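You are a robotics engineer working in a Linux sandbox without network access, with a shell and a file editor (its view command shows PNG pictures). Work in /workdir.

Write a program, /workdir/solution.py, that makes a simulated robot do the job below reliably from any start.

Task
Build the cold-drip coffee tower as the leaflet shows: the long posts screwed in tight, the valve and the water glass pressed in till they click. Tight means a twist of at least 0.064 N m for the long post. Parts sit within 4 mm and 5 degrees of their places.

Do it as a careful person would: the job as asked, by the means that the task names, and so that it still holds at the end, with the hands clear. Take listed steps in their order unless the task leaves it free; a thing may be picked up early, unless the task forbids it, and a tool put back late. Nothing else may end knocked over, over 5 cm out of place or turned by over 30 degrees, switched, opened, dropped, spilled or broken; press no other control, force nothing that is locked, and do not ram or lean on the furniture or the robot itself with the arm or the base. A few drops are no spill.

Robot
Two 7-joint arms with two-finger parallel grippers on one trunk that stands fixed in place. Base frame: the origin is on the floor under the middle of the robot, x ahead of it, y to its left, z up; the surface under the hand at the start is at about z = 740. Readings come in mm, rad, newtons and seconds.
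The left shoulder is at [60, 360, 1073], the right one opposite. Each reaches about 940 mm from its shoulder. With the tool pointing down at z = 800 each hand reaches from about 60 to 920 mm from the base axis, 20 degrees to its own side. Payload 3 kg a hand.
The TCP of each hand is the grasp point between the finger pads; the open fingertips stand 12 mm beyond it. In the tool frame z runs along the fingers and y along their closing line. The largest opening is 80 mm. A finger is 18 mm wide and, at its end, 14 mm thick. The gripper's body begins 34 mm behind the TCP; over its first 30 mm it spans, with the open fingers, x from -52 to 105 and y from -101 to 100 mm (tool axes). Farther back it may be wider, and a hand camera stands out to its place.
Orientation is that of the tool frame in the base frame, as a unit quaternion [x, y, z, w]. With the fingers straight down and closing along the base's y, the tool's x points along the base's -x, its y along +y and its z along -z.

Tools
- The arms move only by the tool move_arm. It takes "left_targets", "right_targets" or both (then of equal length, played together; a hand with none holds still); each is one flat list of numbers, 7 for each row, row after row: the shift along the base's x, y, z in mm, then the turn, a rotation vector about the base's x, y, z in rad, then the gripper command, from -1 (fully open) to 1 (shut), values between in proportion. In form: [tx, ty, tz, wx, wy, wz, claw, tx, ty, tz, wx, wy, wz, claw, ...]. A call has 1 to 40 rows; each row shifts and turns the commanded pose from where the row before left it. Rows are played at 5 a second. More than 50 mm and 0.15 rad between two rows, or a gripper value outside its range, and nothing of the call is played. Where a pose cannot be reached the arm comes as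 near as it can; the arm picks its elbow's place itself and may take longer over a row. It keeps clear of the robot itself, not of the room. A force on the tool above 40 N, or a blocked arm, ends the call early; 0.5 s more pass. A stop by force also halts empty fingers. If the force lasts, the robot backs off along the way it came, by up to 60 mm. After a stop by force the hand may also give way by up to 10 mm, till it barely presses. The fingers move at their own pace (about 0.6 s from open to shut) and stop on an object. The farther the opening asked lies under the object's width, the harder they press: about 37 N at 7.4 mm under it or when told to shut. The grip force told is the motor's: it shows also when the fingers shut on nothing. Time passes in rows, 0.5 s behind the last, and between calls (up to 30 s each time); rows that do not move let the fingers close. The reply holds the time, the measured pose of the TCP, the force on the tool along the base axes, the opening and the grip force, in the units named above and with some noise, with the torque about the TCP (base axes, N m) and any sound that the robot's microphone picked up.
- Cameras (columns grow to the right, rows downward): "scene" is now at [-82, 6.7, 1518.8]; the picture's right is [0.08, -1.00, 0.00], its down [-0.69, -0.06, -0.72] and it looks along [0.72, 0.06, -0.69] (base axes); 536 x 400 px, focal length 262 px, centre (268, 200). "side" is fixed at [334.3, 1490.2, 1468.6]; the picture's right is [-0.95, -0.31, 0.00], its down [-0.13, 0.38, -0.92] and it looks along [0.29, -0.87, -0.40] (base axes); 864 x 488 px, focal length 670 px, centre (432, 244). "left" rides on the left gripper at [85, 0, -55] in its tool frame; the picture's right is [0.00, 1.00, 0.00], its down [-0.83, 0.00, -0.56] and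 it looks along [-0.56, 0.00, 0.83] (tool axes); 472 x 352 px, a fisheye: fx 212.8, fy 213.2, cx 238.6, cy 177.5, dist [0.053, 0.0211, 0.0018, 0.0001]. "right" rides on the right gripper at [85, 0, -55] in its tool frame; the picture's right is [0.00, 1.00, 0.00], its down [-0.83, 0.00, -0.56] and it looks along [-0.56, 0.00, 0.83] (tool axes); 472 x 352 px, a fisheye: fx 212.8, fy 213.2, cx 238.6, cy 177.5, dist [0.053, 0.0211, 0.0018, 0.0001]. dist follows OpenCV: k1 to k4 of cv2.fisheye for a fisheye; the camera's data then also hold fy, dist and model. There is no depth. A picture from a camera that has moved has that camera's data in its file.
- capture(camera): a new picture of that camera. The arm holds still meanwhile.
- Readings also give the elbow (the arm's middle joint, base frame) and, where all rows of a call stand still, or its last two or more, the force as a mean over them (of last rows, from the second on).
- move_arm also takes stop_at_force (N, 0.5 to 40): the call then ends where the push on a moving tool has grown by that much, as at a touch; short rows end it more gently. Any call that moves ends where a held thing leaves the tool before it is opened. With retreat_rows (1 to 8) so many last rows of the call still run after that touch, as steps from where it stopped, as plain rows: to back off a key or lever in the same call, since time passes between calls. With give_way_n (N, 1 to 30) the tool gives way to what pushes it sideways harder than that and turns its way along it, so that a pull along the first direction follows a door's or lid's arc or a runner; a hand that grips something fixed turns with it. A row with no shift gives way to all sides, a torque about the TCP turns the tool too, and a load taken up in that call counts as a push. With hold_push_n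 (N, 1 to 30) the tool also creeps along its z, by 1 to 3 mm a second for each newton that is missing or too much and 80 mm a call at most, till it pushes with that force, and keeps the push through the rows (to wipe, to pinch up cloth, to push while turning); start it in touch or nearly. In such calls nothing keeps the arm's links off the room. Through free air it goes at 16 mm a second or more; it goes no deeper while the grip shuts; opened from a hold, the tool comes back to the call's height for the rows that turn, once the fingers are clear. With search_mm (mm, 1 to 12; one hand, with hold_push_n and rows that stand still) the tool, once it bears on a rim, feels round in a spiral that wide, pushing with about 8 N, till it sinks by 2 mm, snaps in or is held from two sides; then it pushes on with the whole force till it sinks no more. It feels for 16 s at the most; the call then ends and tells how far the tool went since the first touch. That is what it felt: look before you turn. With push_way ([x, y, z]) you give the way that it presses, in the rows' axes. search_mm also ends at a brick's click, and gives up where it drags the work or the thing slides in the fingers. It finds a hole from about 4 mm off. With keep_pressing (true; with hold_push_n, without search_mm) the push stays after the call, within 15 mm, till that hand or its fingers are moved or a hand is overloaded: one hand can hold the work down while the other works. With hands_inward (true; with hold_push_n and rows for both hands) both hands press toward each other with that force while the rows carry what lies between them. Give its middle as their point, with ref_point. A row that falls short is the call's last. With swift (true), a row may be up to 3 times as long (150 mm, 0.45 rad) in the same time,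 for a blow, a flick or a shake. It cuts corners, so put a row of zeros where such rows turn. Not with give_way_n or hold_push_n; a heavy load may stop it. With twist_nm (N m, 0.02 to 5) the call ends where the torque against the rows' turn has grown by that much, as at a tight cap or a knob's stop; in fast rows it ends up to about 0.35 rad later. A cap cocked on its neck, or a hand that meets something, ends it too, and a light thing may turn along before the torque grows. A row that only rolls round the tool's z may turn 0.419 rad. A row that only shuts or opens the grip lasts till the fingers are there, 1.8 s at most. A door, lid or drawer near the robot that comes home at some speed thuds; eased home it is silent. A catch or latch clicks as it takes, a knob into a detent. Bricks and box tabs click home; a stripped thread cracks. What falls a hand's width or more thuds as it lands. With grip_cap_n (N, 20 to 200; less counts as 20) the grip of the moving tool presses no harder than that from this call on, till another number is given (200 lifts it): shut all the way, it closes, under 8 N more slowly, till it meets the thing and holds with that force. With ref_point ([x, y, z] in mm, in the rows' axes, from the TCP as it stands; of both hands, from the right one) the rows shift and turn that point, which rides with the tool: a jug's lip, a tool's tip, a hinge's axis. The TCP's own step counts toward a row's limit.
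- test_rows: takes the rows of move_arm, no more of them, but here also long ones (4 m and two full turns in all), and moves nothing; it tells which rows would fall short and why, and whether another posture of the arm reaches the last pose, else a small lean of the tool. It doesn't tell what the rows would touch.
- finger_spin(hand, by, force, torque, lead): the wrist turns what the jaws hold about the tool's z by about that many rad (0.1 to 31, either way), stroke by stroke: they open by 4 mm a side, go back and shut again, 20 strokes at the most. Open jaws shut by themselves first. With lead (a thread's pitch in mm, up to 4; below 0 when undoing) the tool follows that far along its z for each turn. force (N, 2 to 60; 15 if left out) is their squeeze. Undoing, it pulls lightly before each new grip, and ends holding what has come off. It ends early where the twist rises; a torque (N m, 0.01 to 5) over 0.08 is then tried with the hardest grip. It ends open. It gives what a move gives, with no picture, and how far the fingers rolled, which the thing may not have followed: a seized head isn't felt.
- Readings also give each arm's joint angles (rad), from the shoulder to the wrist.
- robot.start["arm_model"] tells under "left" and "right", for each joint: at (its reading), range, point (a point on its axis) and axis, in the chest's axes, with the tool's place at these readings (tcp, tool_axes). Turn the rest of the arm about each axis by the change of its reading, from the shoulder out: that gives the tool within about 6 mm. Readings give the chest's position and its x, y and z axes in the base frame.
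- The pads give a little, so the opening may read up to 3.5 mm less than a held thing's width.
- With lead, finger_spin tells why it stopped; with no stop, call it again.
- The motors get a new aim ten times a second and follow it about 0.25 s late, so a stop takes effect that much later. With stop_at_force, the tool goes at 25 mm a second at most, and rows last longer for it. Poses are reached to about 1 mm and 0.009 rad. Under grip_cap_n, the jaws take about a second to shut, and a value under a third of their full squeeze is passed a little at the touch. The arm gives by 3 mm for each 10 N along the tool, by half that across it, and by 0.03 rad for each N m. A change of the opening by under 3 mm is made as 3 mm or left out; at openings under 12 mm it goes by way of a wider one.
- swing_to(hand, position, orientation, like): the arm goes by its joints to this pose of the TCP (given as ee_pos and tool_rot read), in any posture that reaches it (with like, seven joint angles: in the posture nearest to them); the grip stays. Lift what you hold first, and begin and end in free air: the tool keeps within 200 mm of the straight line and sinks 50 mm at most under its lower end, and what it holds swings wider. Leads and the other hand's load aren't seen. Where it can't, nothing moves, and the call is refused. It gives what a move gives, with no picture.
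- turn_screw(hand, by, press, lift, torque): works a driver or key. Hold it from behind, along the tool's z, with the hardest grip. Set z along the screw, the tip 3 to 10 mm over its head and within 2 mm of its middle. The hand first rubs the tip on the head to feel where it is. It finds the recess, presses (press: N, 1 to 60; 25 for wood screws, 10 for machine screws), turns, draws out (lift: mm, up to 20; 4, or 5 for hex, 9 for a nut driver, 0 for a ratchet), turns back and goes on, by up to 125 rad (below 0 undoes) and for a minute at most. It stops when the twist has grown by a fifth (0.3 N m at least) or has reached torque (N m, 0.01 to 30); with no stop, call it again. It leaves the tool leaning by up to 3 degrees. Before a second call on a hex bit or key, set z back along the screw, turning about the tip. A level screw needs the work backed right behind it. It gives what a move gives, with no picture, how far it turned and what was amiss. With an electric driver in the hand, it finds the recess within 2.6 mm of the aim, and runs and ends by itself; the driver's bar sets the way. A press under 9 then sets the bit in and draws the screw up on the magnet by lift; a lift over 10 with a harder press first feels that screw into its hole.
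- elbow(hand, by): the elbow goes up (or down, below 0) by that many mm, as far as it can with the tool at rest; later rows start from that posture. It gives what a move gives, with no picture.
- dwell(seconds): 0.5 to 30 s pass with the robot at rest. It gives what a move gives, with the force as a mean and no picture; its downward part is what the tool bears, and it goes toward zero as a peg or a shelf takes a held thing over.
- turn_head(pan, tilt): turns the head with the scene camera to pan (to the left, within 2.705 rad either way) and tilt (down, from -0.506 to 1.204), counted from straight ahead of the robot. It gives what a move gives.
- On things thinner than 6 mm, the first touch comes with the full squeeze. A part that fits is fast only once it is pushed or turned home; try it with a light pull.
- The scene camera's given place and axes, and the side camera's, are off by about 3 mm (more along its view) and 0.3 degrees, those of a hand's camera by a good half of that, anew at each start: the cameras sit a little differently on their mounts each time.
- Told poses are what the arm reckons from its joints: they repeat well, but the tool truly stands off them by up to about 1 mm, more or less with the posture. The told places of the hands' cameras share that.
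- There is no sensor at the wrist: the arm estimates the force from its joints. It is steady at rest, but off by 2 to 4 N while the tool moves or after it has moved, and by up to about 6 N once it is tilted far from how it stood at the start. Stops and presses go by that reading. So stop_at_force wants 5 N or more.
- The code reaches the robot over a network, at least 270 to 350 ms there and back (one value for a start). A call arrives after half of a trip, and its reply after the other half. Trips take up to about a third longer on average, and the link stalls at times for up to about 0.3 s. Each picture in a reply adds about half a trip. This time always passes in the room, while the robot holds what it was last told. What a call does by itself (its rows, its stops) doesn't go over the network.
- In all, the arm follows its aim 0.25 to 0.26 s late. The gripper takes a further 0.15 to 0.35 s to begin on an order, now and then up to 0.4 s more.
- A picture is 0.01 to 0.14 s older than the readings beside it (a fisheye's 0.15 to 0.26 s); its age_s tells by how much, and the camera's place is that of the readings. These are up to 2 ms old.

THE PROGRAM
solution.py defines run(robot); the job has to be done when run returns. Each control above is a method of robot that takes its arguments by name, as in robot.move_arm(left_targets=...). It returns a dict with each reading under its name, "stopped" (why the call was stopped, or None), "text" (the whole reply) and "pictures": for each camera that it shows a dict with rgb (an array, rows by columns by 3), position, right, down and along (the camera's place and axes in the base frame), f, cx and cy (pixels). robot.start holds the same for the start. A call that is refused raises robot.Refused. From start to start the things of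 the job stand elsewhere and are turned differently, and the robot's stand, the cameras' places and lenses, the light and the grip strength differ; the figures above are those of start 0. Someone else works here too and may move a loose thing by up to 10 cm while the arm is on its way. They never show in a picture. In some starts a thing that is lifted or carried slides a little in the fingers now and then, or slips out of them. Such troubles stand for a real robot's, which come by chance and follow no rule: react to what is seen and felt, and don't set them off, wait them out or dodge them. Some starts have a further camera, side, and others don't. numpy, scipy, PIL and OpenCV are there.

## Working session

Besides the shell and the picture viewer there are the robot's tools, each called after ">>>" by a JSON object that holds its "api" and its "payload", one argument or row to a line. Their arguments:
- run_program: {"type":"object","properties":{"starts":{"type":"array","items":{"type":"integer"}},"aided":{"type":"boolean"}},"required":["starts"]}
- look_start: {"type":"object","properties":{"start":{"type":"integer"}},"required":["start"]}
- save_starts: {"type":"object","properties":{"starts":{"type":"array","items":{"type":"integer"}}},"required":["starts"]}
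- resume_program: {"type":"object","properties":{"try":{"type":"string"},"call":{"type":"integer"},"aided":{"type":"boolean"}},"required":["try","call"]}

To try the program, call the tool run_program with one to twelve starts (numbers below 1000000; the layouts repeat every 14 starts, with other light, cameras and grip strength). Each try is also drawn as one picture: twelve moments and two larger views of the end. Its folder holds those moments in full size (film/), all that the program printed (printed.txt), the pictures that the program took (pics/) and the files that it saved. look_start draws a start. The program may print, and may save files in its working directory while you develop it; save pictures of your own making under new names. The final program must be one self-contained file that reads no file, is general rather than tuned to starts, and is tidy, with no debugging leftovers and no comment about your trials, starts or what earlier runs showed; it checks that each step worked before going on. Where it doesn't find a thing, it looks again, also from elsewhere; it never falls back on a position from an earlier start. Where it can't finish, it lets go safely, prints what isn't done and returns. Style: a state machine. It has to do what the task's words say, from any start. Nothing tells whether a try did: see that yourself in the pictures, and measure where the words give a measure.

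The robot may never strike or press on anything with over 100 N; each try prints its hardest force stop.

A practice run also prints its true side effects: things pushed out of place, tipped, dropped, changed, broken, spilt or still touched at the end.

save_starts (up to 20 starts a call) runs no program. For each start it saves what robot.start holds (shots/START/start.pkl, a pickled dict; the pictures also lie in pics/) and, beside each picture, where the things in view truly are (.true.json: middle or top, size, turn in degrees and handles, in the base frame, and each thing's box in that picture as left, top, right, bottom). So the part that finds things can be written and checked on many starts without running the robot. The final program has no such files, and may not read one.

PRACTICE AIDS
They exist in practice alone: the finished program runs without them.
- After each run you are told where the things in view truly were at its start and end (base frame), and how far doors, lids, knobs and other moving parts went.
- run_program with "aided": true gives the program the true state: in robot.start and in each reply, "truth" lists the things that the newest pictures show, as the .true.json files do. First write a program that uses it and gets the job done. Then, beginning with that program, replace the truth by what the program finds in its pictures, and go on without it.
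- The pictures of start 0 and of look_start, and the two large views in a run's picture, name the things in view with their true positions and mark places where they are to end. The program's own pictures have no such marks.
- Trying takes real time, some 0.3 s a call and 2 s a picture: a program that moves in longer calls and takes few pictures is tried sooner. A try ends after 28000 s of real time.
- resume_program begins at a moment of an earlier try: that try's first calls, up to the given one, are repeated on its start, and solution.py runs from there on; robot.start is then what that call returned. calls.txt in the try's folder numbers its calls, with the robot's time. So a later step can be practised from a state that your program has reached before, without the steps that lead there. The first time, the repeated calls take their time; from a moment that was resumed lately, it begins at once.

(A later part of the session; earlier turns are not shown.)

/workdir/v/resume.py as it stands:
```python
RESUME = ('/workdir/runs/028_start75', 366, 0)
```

```bash
cd /workdir && ls && ls v | tail -20 && ps aux | grep -v grep | grep python | head; wc -l src/*; cat mk.sh rs.sh
```

```text
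dev
mk.sh
nt.sh
pics
py
rs.sh
runs
sec.sh
shots
solution.py
src
start0
v
src_023a
src_024
src_025
src_027
src_backup1
w9.pkl
world0.pkl
world1.pkl
world10.pkl
world11.pkl
world12.pkl
world13.pkl
world2.pkl
world3.pkl
world4.pkl
world5.pkl
world6.pkl
world7.pkl
world8.pkl
world9.pkl
    87 src/s0_base.py
   234 src/s1_shapes.py
    60 src/s2_scene.py
   467 src/s3_vision.py
   218 src/s4_world.py
   186 src/s5_arm.py
   305 src/s6_plan.py
   162 src/s7_hand.py
   536 src/s8_job.py
  2255 total
#!/bin/bash
# mk.sh clean      -> clean solution.py
# mk.sh [dev/x.py] -> with harness (and that experiment)
cd /workdir
if [ "$1" = clean ]; then cat src/s*.py | grep -v '# DEBUG$' > solution.py; else cat src/s*.py dev/harness.py "$@" > solution.py; fi
python3 -m py_compile solution.py && rm -rf __pycache__ && wc -l solution.py
#!/bin/bash
# rs.sh folder call [index] [experiment.py]
cd /workdir; echo "RESUME = ('/workdir/runs/$1', $2, ${3:-0})" > v/resume.py; ./mk.sh v/resume.py $4
```

```bash
cd /workdir && cat src/s6_plan.py
```

```text
# ----------------------------------------------------------------------------------------------- planning

DOWN = np.diag([-1.0, 1, -1])
# Where a part may be held: a stretch of its axis, its width there, and how far off the axis the grip's middle is.
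BANDS = {CUP_SHELF: [(0, 11, 51.3, 50.1)], TOP_SHELF: [(11, 24, 38, 0)],
         FLASK: [(59, 72, 39.6, 0), (4, 44, 58, 0)], CUP: [(50, 66, 50, 0), (21, 46, 50, 0)],
         SCREEN: [(19, 34, 13, 0)], VALVE: [(40, 56, 29.6, 0), (16, 40, 16.6, 0)], WATER_GLASS: [(33, 79, 58, 0), (0, 11, 11.2, 0)],
         LID: [(14, 29, 16, 0), (6, 12, 58.8, 0)], LONG_POST: [(40, 122, 14.4, 0)], SHORT_POST: [(20, 74, 14.4, 0)]}
# The parts that roll when they lie on their side: the height of the middle of their round wall, and its radius.
ROLLERS = {WATER_GLASS: (56, 29), FLASK: (24, 29)}
# The fingers' play round a part, the height at which a post is turned, and the slant at which a part is seen end on.
PLAY, SCREW_GRIP, END_ON = 8, 116, 0.95


class Grips(NamedTuple):
    """Ways to hold a part: tool poses in its frame, the widths held and their costs."""
    T: np.ndarray
    width: np.ndarray
    cost: np.ndarray

    def only(self, chosen):
        return Grips(*(field[chosen] for field in self))


class Hold(NamedTuple):
    """A hand at a part: the tool's pose, the part's pose and the width held."""
    cost: float
    hand: object = None
    tool: np.ndarray = None
    part: np.ndarray = None
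    width: float = 0.0


class Stroke(NamedTuple):
    """A move of the fingertips that shifts a part where it lies: the tool's poses and the part's shift."""
    cost: float
    hand: object
    poses: np.ndarray
    shift: np.ndarray
    presses: bool = False


@cache
def grips_of(model):
    found = []
    for low, high, width, aside in BANDS[model]:
        around = span(0, 2 * np.pi / 3, 0.27)[:-1] if len(model.pieces) > 1 else [0]
        slants = np.radians([0] if aside else np.arange(-180, 180, 15))
        heights = span(low + 2, high + 3, max(3, (high - low) / 8))
        height, slant, shallow, side, spin_z = grid(heights, slants, [0, 4, 7], sorted({-aside, aside}), around).T
        T = frame(np.c_[shallow * np.sign(slant), side, height], turn(Y, slant) @ DOWN) @ frame(-PAD[:, 1].mean() * Z)
        axis = place(inv(T), grid([-1.5, 1.5], [0], np.arange(low + 0.25, high, 0.5)))[..., ::2]
        touch = ((axis > PAD[0]) & (axis < PAD[1])).all(-1).reshape(len(T), 2, -1).sum(-1).min(-1) / 2
        good = (touch > min(7.5, high - low - 2.5)) & ((shallow == 0) | (np.abs(np.sin(slant)) > 0.4))
        for gap, back, least in [(width + 1, 0, -0.6)] + [(width + PLAY, back, 1.5) for back in range(0, 61, 10)]:
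            balls = hand_balls(round(gap, 1))
            good[good] = (model.distance(place(backed(T[good], back), balls[:, :3])) - balls[:, 3]).min(1) > least
        lever = np.abs((height - model.middle[2]) * np.sin(slant))
        cost = np.maximum(15 - touch, 0) / 6 + shallow / 10 + lever / 100
        cost += 3 * np.clip(1.6 - np.abs(np.sin(slant - END_ON)) / 0.38, 0, 1)
        if model is LONG_POST:
            cost += 2.0 * ((slant != 0) | (np.abs(height - PAD[:, 1].mean() - SCREW_GRIP + 7) > 6))
        found.append(Grips(frame(R=turn(Z, spin_z)) @ T, np.full(len(T), width), cost).only(good))
    return Grips(*map(np.concatenate, zip(*found)))


def raised(T, height):
    return frame(height * Z) @ T


def backed(T, distance):
    return T @ frame(-distance * Z)


def alike(T, model, near):
    """Of the poses in which the model looks as it does at T, the one that is turned most like `near`."""
    R = T[:3, :3].T @ near[:3, :3]
    angle = math.atan2(R[1, 0] - R[0, 1], R[0, 0] + R[1, 1])
    if len(model.pieces) > 1:
        angle = round(angle / (2 * np.pi / 3)) * 2 * np.pi / 3
    return T @ frame(R=turn(Z, angle))


def rise(thing, things):
    """How far a thing has to go straight up to be well clear of these."""
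    heights = span(10, 100, 3)
    clear = room_at(raised(thing.T, heights[:, None]), part_balls(thing.model), things) > 10
    return heights[clear.argmax()] if clear.any() else heights[-1]


def rate_holds(hands, thing, grips, things, turns=24, toil=0.0):
    """For each hand and grip: the cost of that hold on the thing where it is, and the best of the poses
    that leave the thing looking the same, of which a round one has `turns`. `toil` is the cost of each radian
    that the joints have to go. A hold gets dearer each time that it is tried."""
    turns = 3 if len(thing.model.pieces) > 1 else turns
    parts = thing.T @ frame(R=turn(Z, np.arange(turns) * 2 * np.pi / turns))
    T = parts[:, None] @ grips.T
    slant = angle_between(T[..., :3, 2], -Z)
    cost = np.where(slant < (1.85 if thing.top > TABLE_Z + 150 else 1.25), 1.1 * slant ** 2, np.inf)
    things = [other for other in things if norm(other.middle - thing.middle) < other.model.radius + 400]
    stages = [(PLAY, 0, 0, 3), (0, 0, 0, 0), (PLAY, 20, 0, 1), (PLAY, 50, 0, 1), (PLAY, 80, 0, 1), (PLAY, 0, 30, 1)]
    for width, (play, back, up, weight) in product(np.unique(grips.width), stages):
        live = (cost < np.inf) & (grips.width == width)
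        room = room_at(raised(backed(T[live], back), up), hand_balls(round(width + play, 1)), things, 7)
        cost[live] += np.where(room > 0.7, weight * (1 - room / 7) ** 2, np.inf)
    live, costs = cost < np.inf, np.tile(cost, (len(hands), 1, 1))
    for hand, own in zip(hands, costs):
        q, strain = hand.arm.postures(T[live])
        near = strain < np.inf
        for pose in (backed(T[live][near], 70), raised(T[live][near], 40)):
            strain[near] += 0.3 * hand.arm.postures(pose)[1]
        near = strain < np.inf
        room = clearance(hand.arm.balls(q[near]), things)
        strain[near] += np.where(room > 3, 4 * (1 - room / 30) ** 2, np.inf)
        again = sum(np.exp(-(((T[live] - tried) * [2, 2, 2, 1 / 30]) ** 2).sum((1, 2))) for tried in hand.tried)
        own[live] += strain + toil * np.abs(q - hand.q).max(1) + 2.5 * again
    return costs.min(1), parts[costs.argmin(1)]


def best_hold(hands, grips, cost, parts):
    """The cheapest of the holds that `rate_holds` has rated."""
    if not cost.size or cost.min() == np.inf:
        return Hold(np.inf)
    hand, grip = np.unravel_index(cost.argmin(), cost.shape)
    return Hold(cost.min(), hands[hand], parts[hand, grip] @ grips.T[grip], parts[hand, grip], grips.width[grip])


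def resting_places(world, thing, things, hands, shun=None, rests=None):
    """Ways to lay the thing down on free spots of the table and the boards, not near the point `shun`:
    pairs of the thing as it is let go and as it comes to rest. `rests` stands in for the thing's own slants."""
    model, rim = thing.model, span(0, 2 * np.pi, 0.4)
    rests = rests or RESTS.get(model, {0: 0})
    air = np.r_[[(0, 0, 90, 45)], [(r * math.cos(a), r * math.sin(a), 75, 10) for r in (40, 80) for a in rim]]
    spots = []
    for floor, edge in ((world.table, 45), (world['post board'], 5), (world['glass board'], 5)):
        top, margin = floor.model.pieces[0][0], edge + min(model.radius, 45)
        points = place(floor.T, grid(*[span(a + margin, b - margin, 15) for a, b in zip(top.low[:2], top.high[:2])], top.high[2:]))
        reach = np.min([norm((points - hand.arm.shoulder)[:, :2], axis=1) for hand in hands], 0)
        score = room_at(frame(points), air, things, 40) / 10 - np.maximum(reach - 640, 0) / 50
        score -= norm(points - thing.middle, axis=1) / 200
        good = (reach < 800) & (shun is None or norm(points - shun, axis=1) > 170)
        spots.append(np.c_[points, score][good])
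    spots = np.concatenate(spots)

    def laid(R):
        return frame(Z * foot(model, R[None, :, 2]) - R @ model.middle, R)

    ways = [[laid(R @ slant) for slant in turn(Y, np.radians(slants))] for slants in rests.items()
            for R in turn(Z, np.arange(8 if slants[0] else 1) * np.pi / 4)]
    free = np.zeros((len(ways), len(spots)), bool)
    for row, (_, resting) in zip(free, ways):
        balls = part_balls(model, resting)
        balls = np.unique(np.round(balls / 8) * 8 * [1, 1, 0, 0] + [0, 0, 12.5, 0], axis=0)
        row[:] = room_at(frame(spots[:, :3]), balls, things, 13) > 12
    score = np.where(free.any(0), spots[:, 3] + 2 * free.mean(0) + 100, 0)
    chosen = peaks(np.c_[spots[:, :3], np.arange(len(spots))], score, 4, 90) if len(spots) else []
    return [tuple(thing.at(frame(spot[:3]) @ T) for T in way) for spot in chosen
            for way, roomy in zip(ways, free[:, int(spot[3])]) if roomy]


def plan(world, hands, thing, seat, now, later=None, shun=None):
    """How to pick the thing up and where to put it: in its seat, or down at one of two stops on the way there.
    `now` are the things round about. If `later` gives those at the time of its turn, it is only moved aside."""
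    grips, rated = grips_of(thing.model), {}

    def costs(lying, things):
        key = tuple(np.r_[lying.middle, lying.axis].round(2)), id(things)
        if key not in rated:
            rated[key] = rate_holds(hands, lying, grips, things)[0]
        return rated[key]

    start, parts = rate_holds(hands, thing, grips, now, 120 if thing.axis[2] < 0.99 else 48)
    onward = costs(seat, later or now) + grips.cost
    best, target = best_hold(hands, grips, start + onward + (np.inf if later else 0), parts), seat
    for bearable in (7, 20):
        if best.cost > bearable and max(start.min(), onward.min()) < np.inf:
            offers = [onward]
            for stop, resting in resting_places(world, thing, now + (later or []), hands, shun):
                again = 2 + (norm(stop.middle - thing.middle) + norm(stop.middle - seat.middle)) / 400
                again += (costs(resting, later or now) + onward).min() + 2 * angle_between(stop.axis, resting.axis)
                if again + start.min() < best.cost:
                    offers.append(costs(stop, now) + grips.cost + again)
                    hold = best_hold(hands, grips, start + offers[-1], parts)
                    if hold.cost < best.cost:
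                        best, target = hold, stop
            onward = np.min(offers, 0)
    return best, target


def plan_base(world, hands):
    """The least shift of the base that brings its threaded holes within easy reach from straight above, and
    the hold with fingertips in its recess that draws it there."""
    base, things = world['base'], world.others('base')
    shifts = grid(span(-48, 48, 6), span(-48, 48, 6), [0])
    shifts = shifts[norm(shifts, axis=1) <= 48]
    holes = place(base.T, circle_of_three(0)) + shifts[:, None]
    far = np.min([norm((holes - hand.arm.shoulder)[..., :2], axis=-1) for hand in hands], 0).max(1)
    rim = part_balls(BASE, base.T)
    rim = rim[rim[:, 2] > TABLE_Z + 8]
    room = np.min([room_at(frame(share * shifts), rim, things) for share in (0.5, 1)], 0)
    cost = np.maximum(far - 780, 0) + 0.3 * norm(shifts, axis=1) + np.where(room < min(clearance(rim, things), 6) - 1, np.inf, 0)
    shift = shifts[cost.argmin()]
    grips = Grips(frame(25.2 * Z, turn(Z, np.arange(8) * np.pi / 12) @ DOWN), np.full(8, 14.0), np.zeros(8))
    start, parts = rate_holds(hands, base, grips, things)
    return shift, best_hold(hands, grips, start + rate_holds(hands, base.at(frame(shift) @ base.T), grips, things)[0], parts)


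def fits(thing, shifts, things):
    """Whether a thing has room among these after each of some shifts along the table."""
    wall = place(thing.T, thing.model.surface(max(thing.model.radius / 12, 3)))
    wall = np.c_[wall, np.zeros(len(wall))][wall[:, 2] > wall[:, 2].min() + 4]
    return room_at(frame(shifts), wall, things, 2) > min(clearance(wall, things) - 0.5, 0)


def rolls(thing):
    return thing.model in (*ROLLERS, *POST_SEATS) and abs(thing.axis[2]) < 0.5


def prospects(world, hands, thing):
    """A square grid of shifts along and across a part, and the worth of each: how well the hands could get at the
    best spot that the part can be slid to from there, less the way. Blocked shifts are worth minus infinity."""
    things, ticks = world.others(thing.name), np.arange(-36, 37) * 5
    shifts = grid(ticks, ticks, [0]) @ axes(Z, thing.axis).T
    spots, free = thing.middle + shifts, fits(thing, shifts, things).reshape(len(ticks), -1)
    above = room_at(frame(spots * [1, 1, 0] + (TABLE_Z + 125) * Z), np.zeros((1, 4)), things, 125)
    reach = np.min([norm((spots - hand.arm.shoulder)[:, :2], axis=1) for hand in hands], 0)
    within = (spots - world.table.T[:3, 3]) @ world.table.T[:3, 0] - thing.model.radius / 2
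    worth = (above / 20 - np.maximum(reach - 680, 0) / 30 - np.maximum(40 - within, 0) / 3).reshape(free.shape)
    worth += np.minimum(distance_transform_edt(free), 5) / 2
    steps = norm(grid([-1, 0, 1], [-1, 0, 1]) * [1, 1 + 2 * rolls(thing)], axis=1).reshape(3, 3) / 60
    for _ in ticks:
        worth = np.where(free, grey_dilation(np.where(free, worth, -np.inf), structure=-steps), -np.inf)
    return shifts.reshape(*free.shape, 3), worth


def plan_rolling(hand, thing, things):
    """A stroke over the top of a lying part that rolls it nearer. None if there is no such stroke."""
    if thing.model not in ROLLERS or abs(thing.axis[2]) > 0.1:
        return None
    (height, radius), inward = ROLLERS[thing.model], unit(np.cross(thing.axis, Z))
    inward *= np.sign(inward @ (hand.arm.shoulder - thing.middle))
    free, strokes = np.cumprod(fits(thing, np.outer(np.arange(25), inward), things)).sum(), []
    for beyond, tilt, side in grid(span(0, 0.4, 0.08), span(0.5, 1, 0.1), [1, -1]):
        rolled = np.linspace(0, min(beyond + 0.35, free / radius), 16)[:, None]
        tips = (radius - 2.5) * (np.cos(rolled - beyond) * Z + np.sin(rolled - beyond) * inward) + radius * rolled * inward
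        R = axes(-math.cos(tilt) * Z - math.sin(tilt) * inward, side * Z)
        poses = frame(thing.T[:3, 3] + height * thing.axis + tips - R @ [-side * PAD[1, 0], 0, PAD[1, 1]], R)
        room = room_at(poses, hand_balls(PLAY), things, 8).min()
        cost = hand.arm.postures(poses[:1])[1][0] - 10 * rolled.max() - room / 4
        if free > 3 and room > 1 and cost < np.inf:
            strokes.append(Stroke(cost, hand, poses, radius * rolled.max() * inward))
    return min(strokes, key=itemgetter(0), default=None)


@cache
def pokes():
    """Ways to put the fingertips' lowest edge or corner on a spot. The sharper the corner, the dearer."""
    yaw, tilt, roll = grid(np.arange(24) * np.pi / 12, np.radians(span(8, 68, 12)), np.arange(12) * np.pi / 6).T
    R = turn(Z, yaw) @ turn(Y, tilt) @ DOWN @ turn(Z, roll)
    corners = place(frame(R=R), grid(PAD[:, 0], [-16, 16], PAD[1:, 1]))
    heights = np.sort(corners[..., 2])
    shares = np.exp((heights[:, :1, None] - corners[..., 2:]) / 3)
    tips = np.c_[(shares * corners[..., :2]).sum(1) / shares.sum(1), heights[:, 0]]
    return Grips(frame(-tips, R), np.zeros(len(R)), (heights[:, 1] - heights[:, 0]) / 3)


def plan_dragging(world, hands, thing):
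    """A stroke with the fingertips pressed on a part that drags it towards a spot with more room round it.
    A part that rolls is only taken a little way across its axis. None if there is no such stroke."""
    things, body = world.others(thing.name), place(thing.T, thing.model.surface(3))
    (shifts, worth), strokes, across = prospects(world, hands, thing), [], axes(Z, thing.axis)[:, 1] * rolls(thing)
    here, offers = len(worth) // 2, {}
    for step, most in product(grid([-4, -1, 0, 1, 4], [-1, 0, 1]), (8, 22)):
        cells = tuple((here + np.outer(np.arange(most // max(abs(step[0]), 1) + 1), step)).T)
        valid = np.cumprod((worth[cells] > -np.inf) & (np.abs(shifts[cells] @ across) < 16)) > 0
        gains = np.where(valid, worth[cells] - worth[here, here], 0)
        offers[tuple(shifts[cells][gains.argmax()])] = gains.max()
    for spot in thing.middle + np.outer([-0.55, 0, 0.55], thing.model.radius * thing.axis * [1, 1, 0]):
        spot[2] = body[norm((body - spot)[:, :2], axis=1) < 4, 2].max(initial=TABLE_Z) + 4
        cost, parts = rate_holds(hands, thing.at(frame(spot)), pokes(), things + [thing], 1)
        live = cost.min(0) < np.inf
        grips, cost, parts = pokes().only(live), cost[:, live], parts[:, live]
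        cost += grips.cost + 6 * np.abs(grips.T[:, :3, 2] @ across)
        for shift in (np.array(shift) for shift, gain in offers.items() if gain > 0.01 and live.any()):
            run = shift + (shift @ across) * across + 4 * unit(shift)
            on = sum(rate_holds(hands, thing.at(frame(spot + share * run - 4 * Z)), grips, things, 1)[0] for share in (0.5, 1))
            hold = best_hold(hands, grips, cost + 0.3 * on, parts)
            if hold.hand:
                poses = frame(np.outer(span(0, 1, 3 / norm(run)), run)) @ hold.tool
                strokes.append(Stroke(0.06 * hold.cost - math.log(offers[tuple(shift)]), hold.hand, poses, shift, True))
    return min(strokes, key=itemgetter(0), default=None)


def plan_screwing(hands, post, things):
    """The best hold straight above a post."""
    grips = Grips(frame([SCREW_GRIP * Z], DOWN), np.array([14.4]), np.zeros(1))
    return best_hold(hands, grips, *rate_holds(hands, post, grips, things))


def plan_setting(hand, target, things):
    """The best hold with which the hand can set its load down as the target lies."""
    grips = Grips(inv(hand.load.T)[None], np.array([round(hand.gap) + 1.0]), np.zeros(1))
    return best_hold([hand], grips, *rate_holds([hand], target, grips, things, 120, 0.3))
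```

```bash
cd /workdir && cat src/s8_job.py
```

```text
# ------------------------------------------------------------------------------------------------ the job

PATIENCE = 10


class Groping:
    """Where a seat may truly be, against where it was seen, as tries at it fail."""

    def __init__(self, play, turns):
        errors = np.random.default_rng(0).normal(size=(900, 3)) * np.resize([1, 1, 2], (900, 1)) * (0.5 + 0.4 * play)
        self.poses = frame(errors * [1, 1, 0], turn(Z, errors[:, 2] / 62 * turns))
        self.play, self.marks, self.chance, self.best = play, circle_of_three(0) * np.array(turns), np.ones(900), np.eye(4)
        self.catches = np.array([self.caught(T) for T in self.poses])

    def caught(self, T):
        return norm((place(self.poses, self.marks) - place(T, self.marks))[..., :2], axis=-1).max(-1) < self.play

    def rule_out(self, T):
        self.chance[self.caught(T)] *= 0.15
        self.best = self.poses[(self.catches @ self.chance).argmax()]


class Job:
    """The state machine: each state is a method that gives the next one."""

    def __init__(self, robot):
        self.hands, self.world = [Hand(robot, side) for side in ('right', 'left')], World()
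        self.hand, self.name, self.hold, self.target, self.seating = self.hands[0], 'base', None, None, False
        self.stroke = None
        self.troubles, self.moves, self.turned = Counter(), Counter(), {}
        self.unforeseen, self.down = LOOSE_PARTS[1:], Z

    def run(self, state):
        while state:
            try:
                save_state(self, state)  # DEBUG
                state = state()
            except Trouble as trouble:
                print(f'{self.name}: {trouble}')
                self.troubles[self.name] += 1
                state = self.recover if self.troubles[self.name] < PATIENCE + 3 else self.give_up

    def use(self, hand):
        for other in self.hands:
            if other is not hand:
                other.park(self.world.others())
        self.hand = hand or self.hand

    def nearest_hand(self, point):
        return min(self.hands, key=lambda hand: norm(hand.arm.shoulder - point))

    def look(self):
        """Takes a picture with the working hand and finds its load in it."""
        hand, view = self.hand, self.hand.look()
        downs, self.down = np.array([self.down, -hand.T[2, :3]]), -hand.T[2, :3]
        if hand.load:
            if hand.gap < SHUT_GAP:
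                raise Trouble('it has slipped out')
            thing = fit_held(hand.held, view, self.world.others(), downs)
            note('load', (inv(hand.T) @ thing.T)[:3, 3] - hand.load.T[:3, 3], np.degrees(angle_between(thing.axis, hand.held.axis)), 'gap', hand.gap, against_truth(thing)) if against_truth(thing) or norm(thing.middle - hand.held.middle) > 1 else None  # DEBUG
            hand.load, view.held = thing.at(inv(hand.T) @ thing.T), [thing]
        return view

    def lost(self, why):
        """Puts the part's place in doubt, so that it will be looked for."""
        self.hand.load = None
        self.world.doubt(self.name)
        self.turned.pop(self.name, None)
        return Trouble(why)

    def toll(self, places):
        """Loads are carried low and well within the table's front edge."""
        within = (places - self.world.table.T[:3, 3]) @ self.world.table.T[:3, 0]
        return np.maximum(places[..., 2] - TABLE_Z - 70, 0) / 30 + np.interp(within, [0, 20, 60], [60, 4, 0])

    def back_off(self, distance=60):
        """Draws the empty hand back along its fingers, or else upwards."""
        hand, T = self.hand, self.hand.aim
        ways = np.array([backed(T, distance), raised(backed(T, distance / 2), distance / 2), raised(T, distance)])
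        room = np.min([room_at(T + share * (ways - T), hand.balls(), self.world.others(), 5) for share in (0.2, 0.4, 0.7, 1)], 0)
        hand.move(ways[(np.where(hand.arm.postures(ways, hand.q)[1] < np.inf, room, -99) - [0, 1, 1.5]).argmax()], 15)

    def widest_gap(self, tool, width):
        """The opening that leaves as much room between the fingers as round them."""
        plays = np.array([PLAY, 11, 15, 22])
        gaps = np.minimum(width + plays, FULL_GAP)
        poses = np.array([backed(tool, back) for back in (0, 15, 30, 50)])
        room = [room_at(poses, hand_balls(round(gap)), self.world.others(self.name), 12).min() for gap in gaps]
        return gaps[np.minimum(plays / 2, room).argmax()]

    def let_go(self):
        hand = self.hand
        self.world.put(hand.held)
        hand.grip(self.widest_gap(hand.T, max(self.hold.width, hand.gap)))
        hand.load = None
        self.back_off()

    def survey(self):
        """Looks over the whole table, from further places if something is missing."""
        unknown, views = [Thing('unknown', Model(Block((0, -800, 0), (800, 800, 160))), frame((480, 0, TABLE_Z)))], []
        for x, ys in ((700, (120, 380)), (620, (20, 260)), (760, (220, 500))):
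            for hand in self.hands:
                for y in ys:
                    views += hand.scan(np.array([x, y * hand.arm.outward, 0]), unknown)
                hand.park(unknown)
                balance([view for view in views if view.eye is hand.eye])
            if not self.world.understand(views):
                break
        check_truth(self.world)  # DEBUG
        return self.draw_base if self.world.table else self.give_up

    def draw_base(self):
        """Draws the base a little nearer by its recess, if its holes are too far off."""
        shift, hold = plan_base(self.world, self.hands)
        note('shift', shift, hold.cost)  # DEBUG
        if norm(shift) == 0 or not hold.hand or self.moves['base']:
            return self.choose
        self.use(hold.hand)
        hand, start = self.hand, self.world['base'].T
        hand.set_gap(hold.width + PLAY)
        hand.travel(raised(hold.tool, 60), self.world.others())
        self.world.refit_tower([self.look()])
        tool = self.world['base'].T @ inv(start) @ hold.tool
        hand.move(raised(tool, 12), 20)
        hand.move(tool, 3, stop_at_force=8)
        if hand.near(tool, 3):
            self.moves['base'] += 1
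            hand.move(frame(shift + 4 * unit(shift)) @ tool, 5, stop_at_force=25)
            hand.move(frame(-3 * unit(shift)) @ hand.T, 5)
        self.world.set_base(frame((hand.T - tool)[:3, 3]) @ self.world['base'].T)
        hand.move(raised(hand.T, 90), 25)
        base, views = self.world['base'], [self.look()]
        base, sureness = best_pose(base, *guesses(BASE, base.middle, 0), views, self.world.others('base'), flat=True)
        note('base', sureness, base.middle - self.world['base'].middle)  # DEBUG
        if sureness < SURE:
            return self.survey
        self.world.set_base(base.T)
        return self.choose

    def choose(self):
        """Plans the next step of the leaflet, or a move that makes room for it or for a later one."""
        world, left = self.world, [name for name in STEPS if name not in self.world.built]
        if not left or max(self.troubles.values(), default=0) >= PATIENCE:
            return self.finish
        for self.name in left:
            if self.name not in world.things and (self.name == left[0] or self.troubles[self.name] < 3):
                return self.search
        self.name = name = left[0]
        if name in self.turned:
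            return self.reach_post
        while world.built and self.unforeseen:
            if state := self.foresee(self.unforeseen[0]):
                return state
            self.unforeseen.pop(0)
        seat = world.seat(name)
        self.hold, self.target = plan(world, self.hands, world[name], seat, world.others(name))
        self.seating = self.target is seat
        note('plan', name, describe(self.hold), 'seat' if self.seating else self.target.middle)  # DEBUG
        if state := self.grasp if self.hold.hand else self.make_room(name):
            return state
        self.troubles[name] += 2
        raise self.lost('no hand can get at it')

    def plan_aside(self, name, without=(), shun=None):
        world = self.world
        return plan(world, self.hands, world[name], world.seat(name), world.others(name, *without), world.later(name), shun)

    def take_on(self, name, hold, target):
        """Makes moving a part aside the next thing to do, if there is a hold for that."""
        if not hold.hand or self.moves[name] > 5:
            return None
        note('aside', name, describe(hold), target.middle)  # DEBUG
        self.name, self.hold, self.target, self.seating = name, hold, target, False
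        self.moves[name] += 1
        return self.grasp

    def foresee(self, name):
        """Plans to move a part now if the tower would be in the way of getting it later."""
        world = self.world
        if name not in world.things:
            return None
        cost = plan(world, self.hands, world[name], world.seat(name), world.later(name))[0].cost
        note('foresee', name, cost) if cost > 6 else None  # DEBUG
        if cost < 10:
            return None
        hold, target = self.plan_aside(name)
        if hold.cost < cost - 2:
            return self.take_on(name, hold, target)
        return self.make_room(name) if cost == np.inf else None

    def make_room(self, name):
        """Plans something for a part that no hand can get at. Each way is only tried if those before it are barred."""
        world, spot = self.world, self.world[name].middle
        loose = [thing for thing in world.others(name, *world.built) if thing.name in LOOSE_PARTS]
        loose = sorted(loose, key=lambda thing: norm(thing.middle - spot))[:3]
        return (self.clear_away((other for other in loose if self.plan_aside(name, [other.name])[0].hand), spot)
                or self.take_stroke(name)
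                or self.clear_away((other for other in loose if norm(other.middle - spot) < 150), spot)
                or self.put_off(name))

    def clear_away(self, neighbours, spot):
        """Plans to take one of these away from a spot."""
        for other in neighbours:
            if state := self.take_on(other.name, *self.plan_aside(other.name, shun=spot)):
                return state
        return None

    def take_stroke(self, name):
        """Plans to roll or drag a part to where it can be held."""
        world, thing = self.world, self.world[name]
        self.stroke = self.moves[name] < PATIENCE and (plan_rolling(self.nearest_hand(thing.middle), thing, world.others(name))
                                                       or plan_dragging(world, self.hands, thing))
        if not self.stroke:
            return None
        self.name = name
        self.moves[name] += 1
        return self.nudge

    def put_off(self, name):
        """Leaves a fallen post till the others of its kind, which are just like it, are out of the way."""
        world, fallen = self.world, self.world[name]
        last = world.things.get([other for other in STEPS if PARTS[other] is fallen.model][-1], fallen)
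        if last.axis[2] < fallen.axis[2] + 0.1:
            return None
        world.put(fallen.at(last.T))
        world.put(last.at(fallen.T))
        return self.choose

    def nudge(self):
        """Shifts a part with the fingertips, and then looks for it."""
        world, name, before = self.world, self.name, self.world[self.name]
        self.use(self.stroke.hand)
        hand, poses = self.hand, self.stroke.poses
        hand.tried.append(poses[0])
        hand.set_gap(PLAY)
        hand.travel(backed(poses[0], 65), world.others())
        self.follow([self.look()])
        poses = frame((world[name].middle - before.middle) * [1, 1, 0]) @ poses
        hand.feel(raised(backed(poses[0], 12), 6))
        hand.move(poses[0], 2, stop_at_force=25)
        if self.stroke.presses:
            hand.lower(14, 5)
            poses = raised(poses, (hand.aim - poses[0])[2, 3] - 3)
        hand.play(poses, rest=2, stop_at_force=25)
        note('nudged', (hand.T - poses[-1])[:3, 3], self.stroke.shift, REC.last[hand.side + '_contact_force'])  # DEBUG
        hand.move(raised(hand.T, 10), 2)
        world.put(before.at(frame(self.stroke.shift) @ world[name].T))
        self.back_off()
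        world.doubt(name)
        return self.search

    def search(self):
        """Looks for a part: first where it was thought to be or where the hand is, then all over the table."""
        world, name, views = self.world, self.name, []
        first = world.doubted[name].middle if name in world.doubted else self.hand.T[:3, 3]
        points = [first] + sorted(grid([680], [-380, -130, 130, 380], [0]), key=lambda point: norm(point - first))
        for point in points:
            self.use(self.nearest_hand(point) if views else self.hand)
            views += self.hand.scan(point, world.others() + list(world.doubted.values()))
            if views and not world.find([name], views, least=SURE + 0.08 * (point is not points[-1])):
                note('found', world.debug[-1])  # DEBUG
                check_truth(world, name)  # DEBUG
                return self.found
        self.troubles[name] += 2
        raise Trouble('it is nowhere to be seen')

    def found(self):
        """Goes on with a part that has been found, which may be in its seat after all."""
        world, name = self.world, self.name
        off = world[name].middle - world.seat(name).middle
        if name == list(STEPS)[len(world.built)] and world[name].axis[2] > 0.996 and norm(off[:2]) < 3:
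            if name in LONG_POSTS and off[2] < THREAD + 3:
                self.turned[name] = FREE_RUN
            elif name not in DISCS and not STEPS[name].clicks and off[2] < 4.5:
                return self.accept
        return self.choose

    def follow(self, views):
        """Makes sure that the part still lies much as it did."""
        world, name = self.world, self.name
        before = world[name]
        sureness = world.follow(name, views, 0.1 + 0.05 * self.troubles[name])
        if sureness < SURE - 0.08:
            raise self.lost('it is no longer there')
        if norm(world[name].middle - before.middle) > 6 or angle_between(world[name].axis, before.axis) > 0.2:
            raise self.lost('it lies otherwise than it did')

    def grasp(self):
        """Goes to the part, looking as it gets nearer, and shuts the fingers on it."""
        world, name, hold = self.world, self.name, self.hold
        self.use(hold.hand)
        hand, grip, tool, views = self.hand, inv(hold.part) @ hold.tool, hold.tool, []
        hand.tried.append(tool)
        hand.set_gap(self.widest_gap(tool, hold.width))
        hand.travel(backed(tool, 70), self.world.others())
        for back in (35, 15):
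            views.append(self.look())
            self.follow(views)
            part = alike(world[name].T, PARTS[name], hold.part)
            tool = part @ grip
            hand.feel(backed(tool, back))
        hand.move(tool, 4, stop_at_force=8)
        if not hand.near(tool, 4):
            raise Trouble('the fingers met something')
        self.look()
        load = world[name].at(frame((inv(tool) @ hand.T)[1, 3] * Y) @ inv(hand.T) @ part)
        at = (inv(tool) @ hand.T)[:3, 3]  # DEBUG
        hand.grip(hold.width + 3)
        hand.grip(0)
        note('gap', hand.gap - hold.width, at)  # DEBUG
        if not -5 < hand.gap - hold.width < 3:
            hand.grip(hold.width + PLAY)
            raise self.lost('the fingers did not close on it as they should')
        hand.load = load
        del world.things[name]
        return self.lift

    def lift(self):
        """Raises the load well clear of what is round it, further if it has slid down in the fingers."""
        hand = self.hand
        for margin in (15, 5, 5):
            stopped = hand.move(raised(hand.aim, rise(hand.held, self.world.others()) + margin), 10)
            view = self.look()
            if stopped:
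                raise Trouble(stopped)
            if rise(hand.held, self.world.others()) < 12:
                break
        held = view.held.pop()
        hand.load = held.at(inv(hand.T) @ right_way_round(held, [view], self.world.others(), 0.1).T)
        return self.carry

    def carry(self):
        """Takes the load to a little above where it goes."""
        hand, things = self.hand, self.world.others()
        hold = plan_setting(hand, self.target, things)
        note('setting', describe(hold))  # DEBUG
        if not hold.hand:
            return self.find_rest
        self.target = self.target.at(hold.part)
        hand.tried.append(hold.tool)
        hand.travel(raised(hold.tool, rise(self.target, things) + 22), things, self.toll)
        return self.insert if self.seating else self.lay

    def find_rest(self):
        """Chooses a place to lay the load down: so that it rests, or else in any way."""
        hand, things = self.hand, self.world.others()
        self.moves[self.name] += 1
        failed = None if self.seating else self.target.middle
        for shun, rests in ((failed, None), (None, None), (None, {slant: slant for slant in range(0, 181, 15)})):
            stops = [stop for stop, _ in resting_places(self.world, hand.held, things, [hand], shun, rests)]
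            costs = [plan_setting(hand, stop, things).cost for stop in stops]
            if min(costs, default=np.inf) < np.inf and self.moves[self.name] < 2 * PATIENCE:
                self.target, self.seating = stops[np.argmin(costs)], False
                return self.carry
        return self.give_up

    def lay(self):
        """Sets the load down on a flat top."""
        hand = self.hand
        self.look()
        hand.feel(raised(alike(self.target.T, self.target.model, hand.held.T) @ inv(hand.load.T), 6))
        hand.lower(25, 5)
        self.let_go()
        self.world.doubt(self.name)
        return self.search

    def insert(self):
        """Lowers the load into its seat. Where it meets a rim, it tries the likeliest spot that is left."""
        hand, name, step, views = self.hand, self.name, STEPS[self.name], []
        for height in (rise(self.target, self.world.others()), step.depth + 6):
            views.append(self.look())
            seat = alike(self.world.true_seat(name, views), PARTS[name], hand.held.T)
            hand.feel(raised(seat @ inv(hand.load.T), height))
        self.target, groping, hand.heard = self.target.at(seat), Groping(step.play, name in DISCS), ''
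        force, entry = (11, 7) if name in DISCS else (7, 3.5)
        for _ in range(16):
            hand.feel(raised(seat @ groping.best @ inv(hand.load.T), step.depth + 4))
            touched = hand.lower(step.depth + 14, force)
            note('peck', groping.best[:2, 3], np.degrees(groping.best[1, 0]), '->', (inv(seat) @ hand.held.T)[:3, 3], touched)  # DEBUG
            if touched and self.height() < step.depth - entry:
                return self.press
            groping.rule_out(inv(seat) @ hand.held.T)
            hand.move(raised(hand.aim, max(step.depth + 5 - self.height(), 5)), 5)
            self.look()
        raise Trouble('it does not go in')

    def height(self):
        """How high the load is above its seat."""
        return (self.hand.held.T - self.target.T)[2, 3]

    def home(self, slack):
        """Whether the load has clicked or, if it is not one that clicks, is down to within some slack."""
        if STEPS[self.name].clicks:
            return 'snap' in self.hand.heard
        return self.height() < slack + THREAD * (self.name in LONG_POSTS)

    def press(self):
        """Pushes the load, which has entered its seat, home."""
        hand, step = self.hand, STEPS[self.name]
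        for force in (30, 34, 37) if step.clicks else (12, 18):
            if not self.home(2.5):
                hand.lower(self.height() + 20, force)
                hand.move(raised(hand.T, 0.5))
                note('press', self.height())  # DEBUG
        if not self.home(max(3.5, 0.3 * step.depth)):
            raise Trouble('it does not go home')
        if self.name in LONG_POSTS:
            self.turned[self.name] = 0
            return self.reach_post
        self.let_go()
        return self.accept if step.clicks else self.check

    def reach_post(self):
        """Brings a hand straight above a long post that stands in its hole."""
        world, name, hand = self.world, self.name, self.hand
        if hand.load:
            world.set_base(frame((hand.held.T - world.seat(name).T)[:3, 3]) @ world['base'].T)
            if angle_between(hand.T[:3, 2], -Z) < 0.05 and norm((hand.T - hand.held.T)[:2, 3]) < 4:
                hand.load = None
                world.put(world.seat(name))
                return self.screw
            self.let_go()
        world.put(world.seat(name))
        hold = plan_screwing(self.hands, world[name], world.others(name))
        if not hold.hand:
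            raise Trouble('no hand can get above it')
        self.use(hold.hand)
        self.hand.set_gap(34)
        self.hand.travel(raised(hold.tool, 50), self.world.others())
        world.refit_tower([self.look()])
        world.put(world.seat(name))
        self.hand.feel(frame(world[name].T[:3, 3] - hold.part[:3, 3]) @ hold.tool)
        return self.screw

    def wind_back(self):
        """Opens the fingers round the post and rolls the hand back as far as it goes."""
        hand = self.hand
        hand.grip(28)
        hand.roll(hand.roll_room()[0])
        hand.move(frame(self.world[self.name].T[:3, 3] + SCREW_GRIP * Z, axes(-Z, hand.T[:3, 0])), 5)

    def screw(self):
        """Turns a long post down, stroke by stroke, as far as it surely runs free."""
        hand, name = self.hand, self.name
        while self.turned[name] < FREE_RUN - 0.3:
            self.wind_back()
            hand.grip(0)
            if abs(hand.gap - 14) > 3:
                hand.grip(28)
                raise self.lost('it is not between the fingers')
            angle = hand.roll(min(hand.roll_room()[1], FREE_RUN - self.turned[name]), 0.3, PITCH)
            self.turned[name] += angle
            note('stroke', angle, hand.T[:3, 3] - self.world[name].T[:3, 3]) if norm((hand.T - self.world[name].T)[:2, 3]) > 1.5 or angle < 2 else None  # DEBUG
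            if angle < 0.2:
                raise Trouble('the hand cannot turn it')
        return self.tighten

    def tighten(self):
        """Turns a long post on till its twist rises, and then again to see that it goes no further."""
        hand, name = self.hand, self.name
        for _ in range(8):
            self.wind_back()
            reply = hand.call('finger_spin', hand=hand.side, by=4, force=20, torque=TIGHT, lead=PITCH)
            hand.set_gap(hand.gap)
            self.turned[name] += reply['fingers rolled']
            note('spin', reply['fingers rolled'], self.turned[name], reply['strokes'], hand.T[:3, 3] - self.world[name].T[:3, 3])  # DEBUG
            self.world.set_base(frame((hand.T - self.world[name].T)[:3, 3]) @ self.world['base'].T)
            self.world.put(self.world.seat(name))
            if 'twist' in (reply['stopped'] or '') and reply['fingers rolled'] < 0.6:
                self.back_off()
                return self.accept
        raise self.lost('it does not get tight')

    def check(self):
        """Looks whether a part sits in its seat, and if in doubt from all round."""
        world, name, hand = self.world, self.name, self.hand
        if world.sits(name, [self.look()]) or world.sits(name, hand.scan(world['base'].middle, self.world.others())):
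            return self.accept
        raise self.lost('it is not in its seat')

    def accept(self):
        """Counts a part as built."""
        world, name = self.world, self.name
        world.built.append(name)
        world.put(world.seat(name))
        for hand in self.hands:
            hand.tried.clear()
        if name in LONG_POSTS:
            world.refit_tower([self.look()])
        check_truth(world, name)  # DEBUG
        return self.choose

    def recover(self):
        """Gets the hand free after a step has gone wrong. A load is tried once more and then laid down."""
        hand = self.hand
        if hand.load and hand.gap < SHUT_GAP:
            self.lost('it has slipped out')
        if hand.load:
            hand.move(raised(hand.aim, rise(hand.held, self.world.others())), 10)
            self.look()
            again = self.seating and self.troubles[self.name] % 2 and self.troubles[self.name] < PATIENCE
            return self.carry if again else self.find_rest
        if not self.world.table:
            return self.survey if self.troubles[self.name] < 3 else self.give_up
        if self.name in self.turned:
            hand.grip(28)
        if room_at(hand.T[None], hand.balls(), self.world.others())[0] < 20:
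            self.back_off(40)
        return self.choose

    def finish(self):
        self.use(None)
        return self.report

    def give_up(self):
        """Sets down what is held, right where the hand is, and draws the hands back as far as that works."""
        with suppress(Trouble):
            if self.hand.load:
                for _ in range(10):
                    if self.hand.lower(50, 5):
                        break
                self.let_go()
            if self.world.table:
                self.use(None)
        return self.report

    def report(self):
        left = [name for name in STEPS if name not in self.world.built]
        print('Not done: ' + ', '.join(left) if left else 'The tower is built.')


def run(robot):
    robot = Recorder(robot)  # DEBUG
    if resume(robot): return  # DEBUG
    job = Job(robot)
    job.run(job.survey)
```

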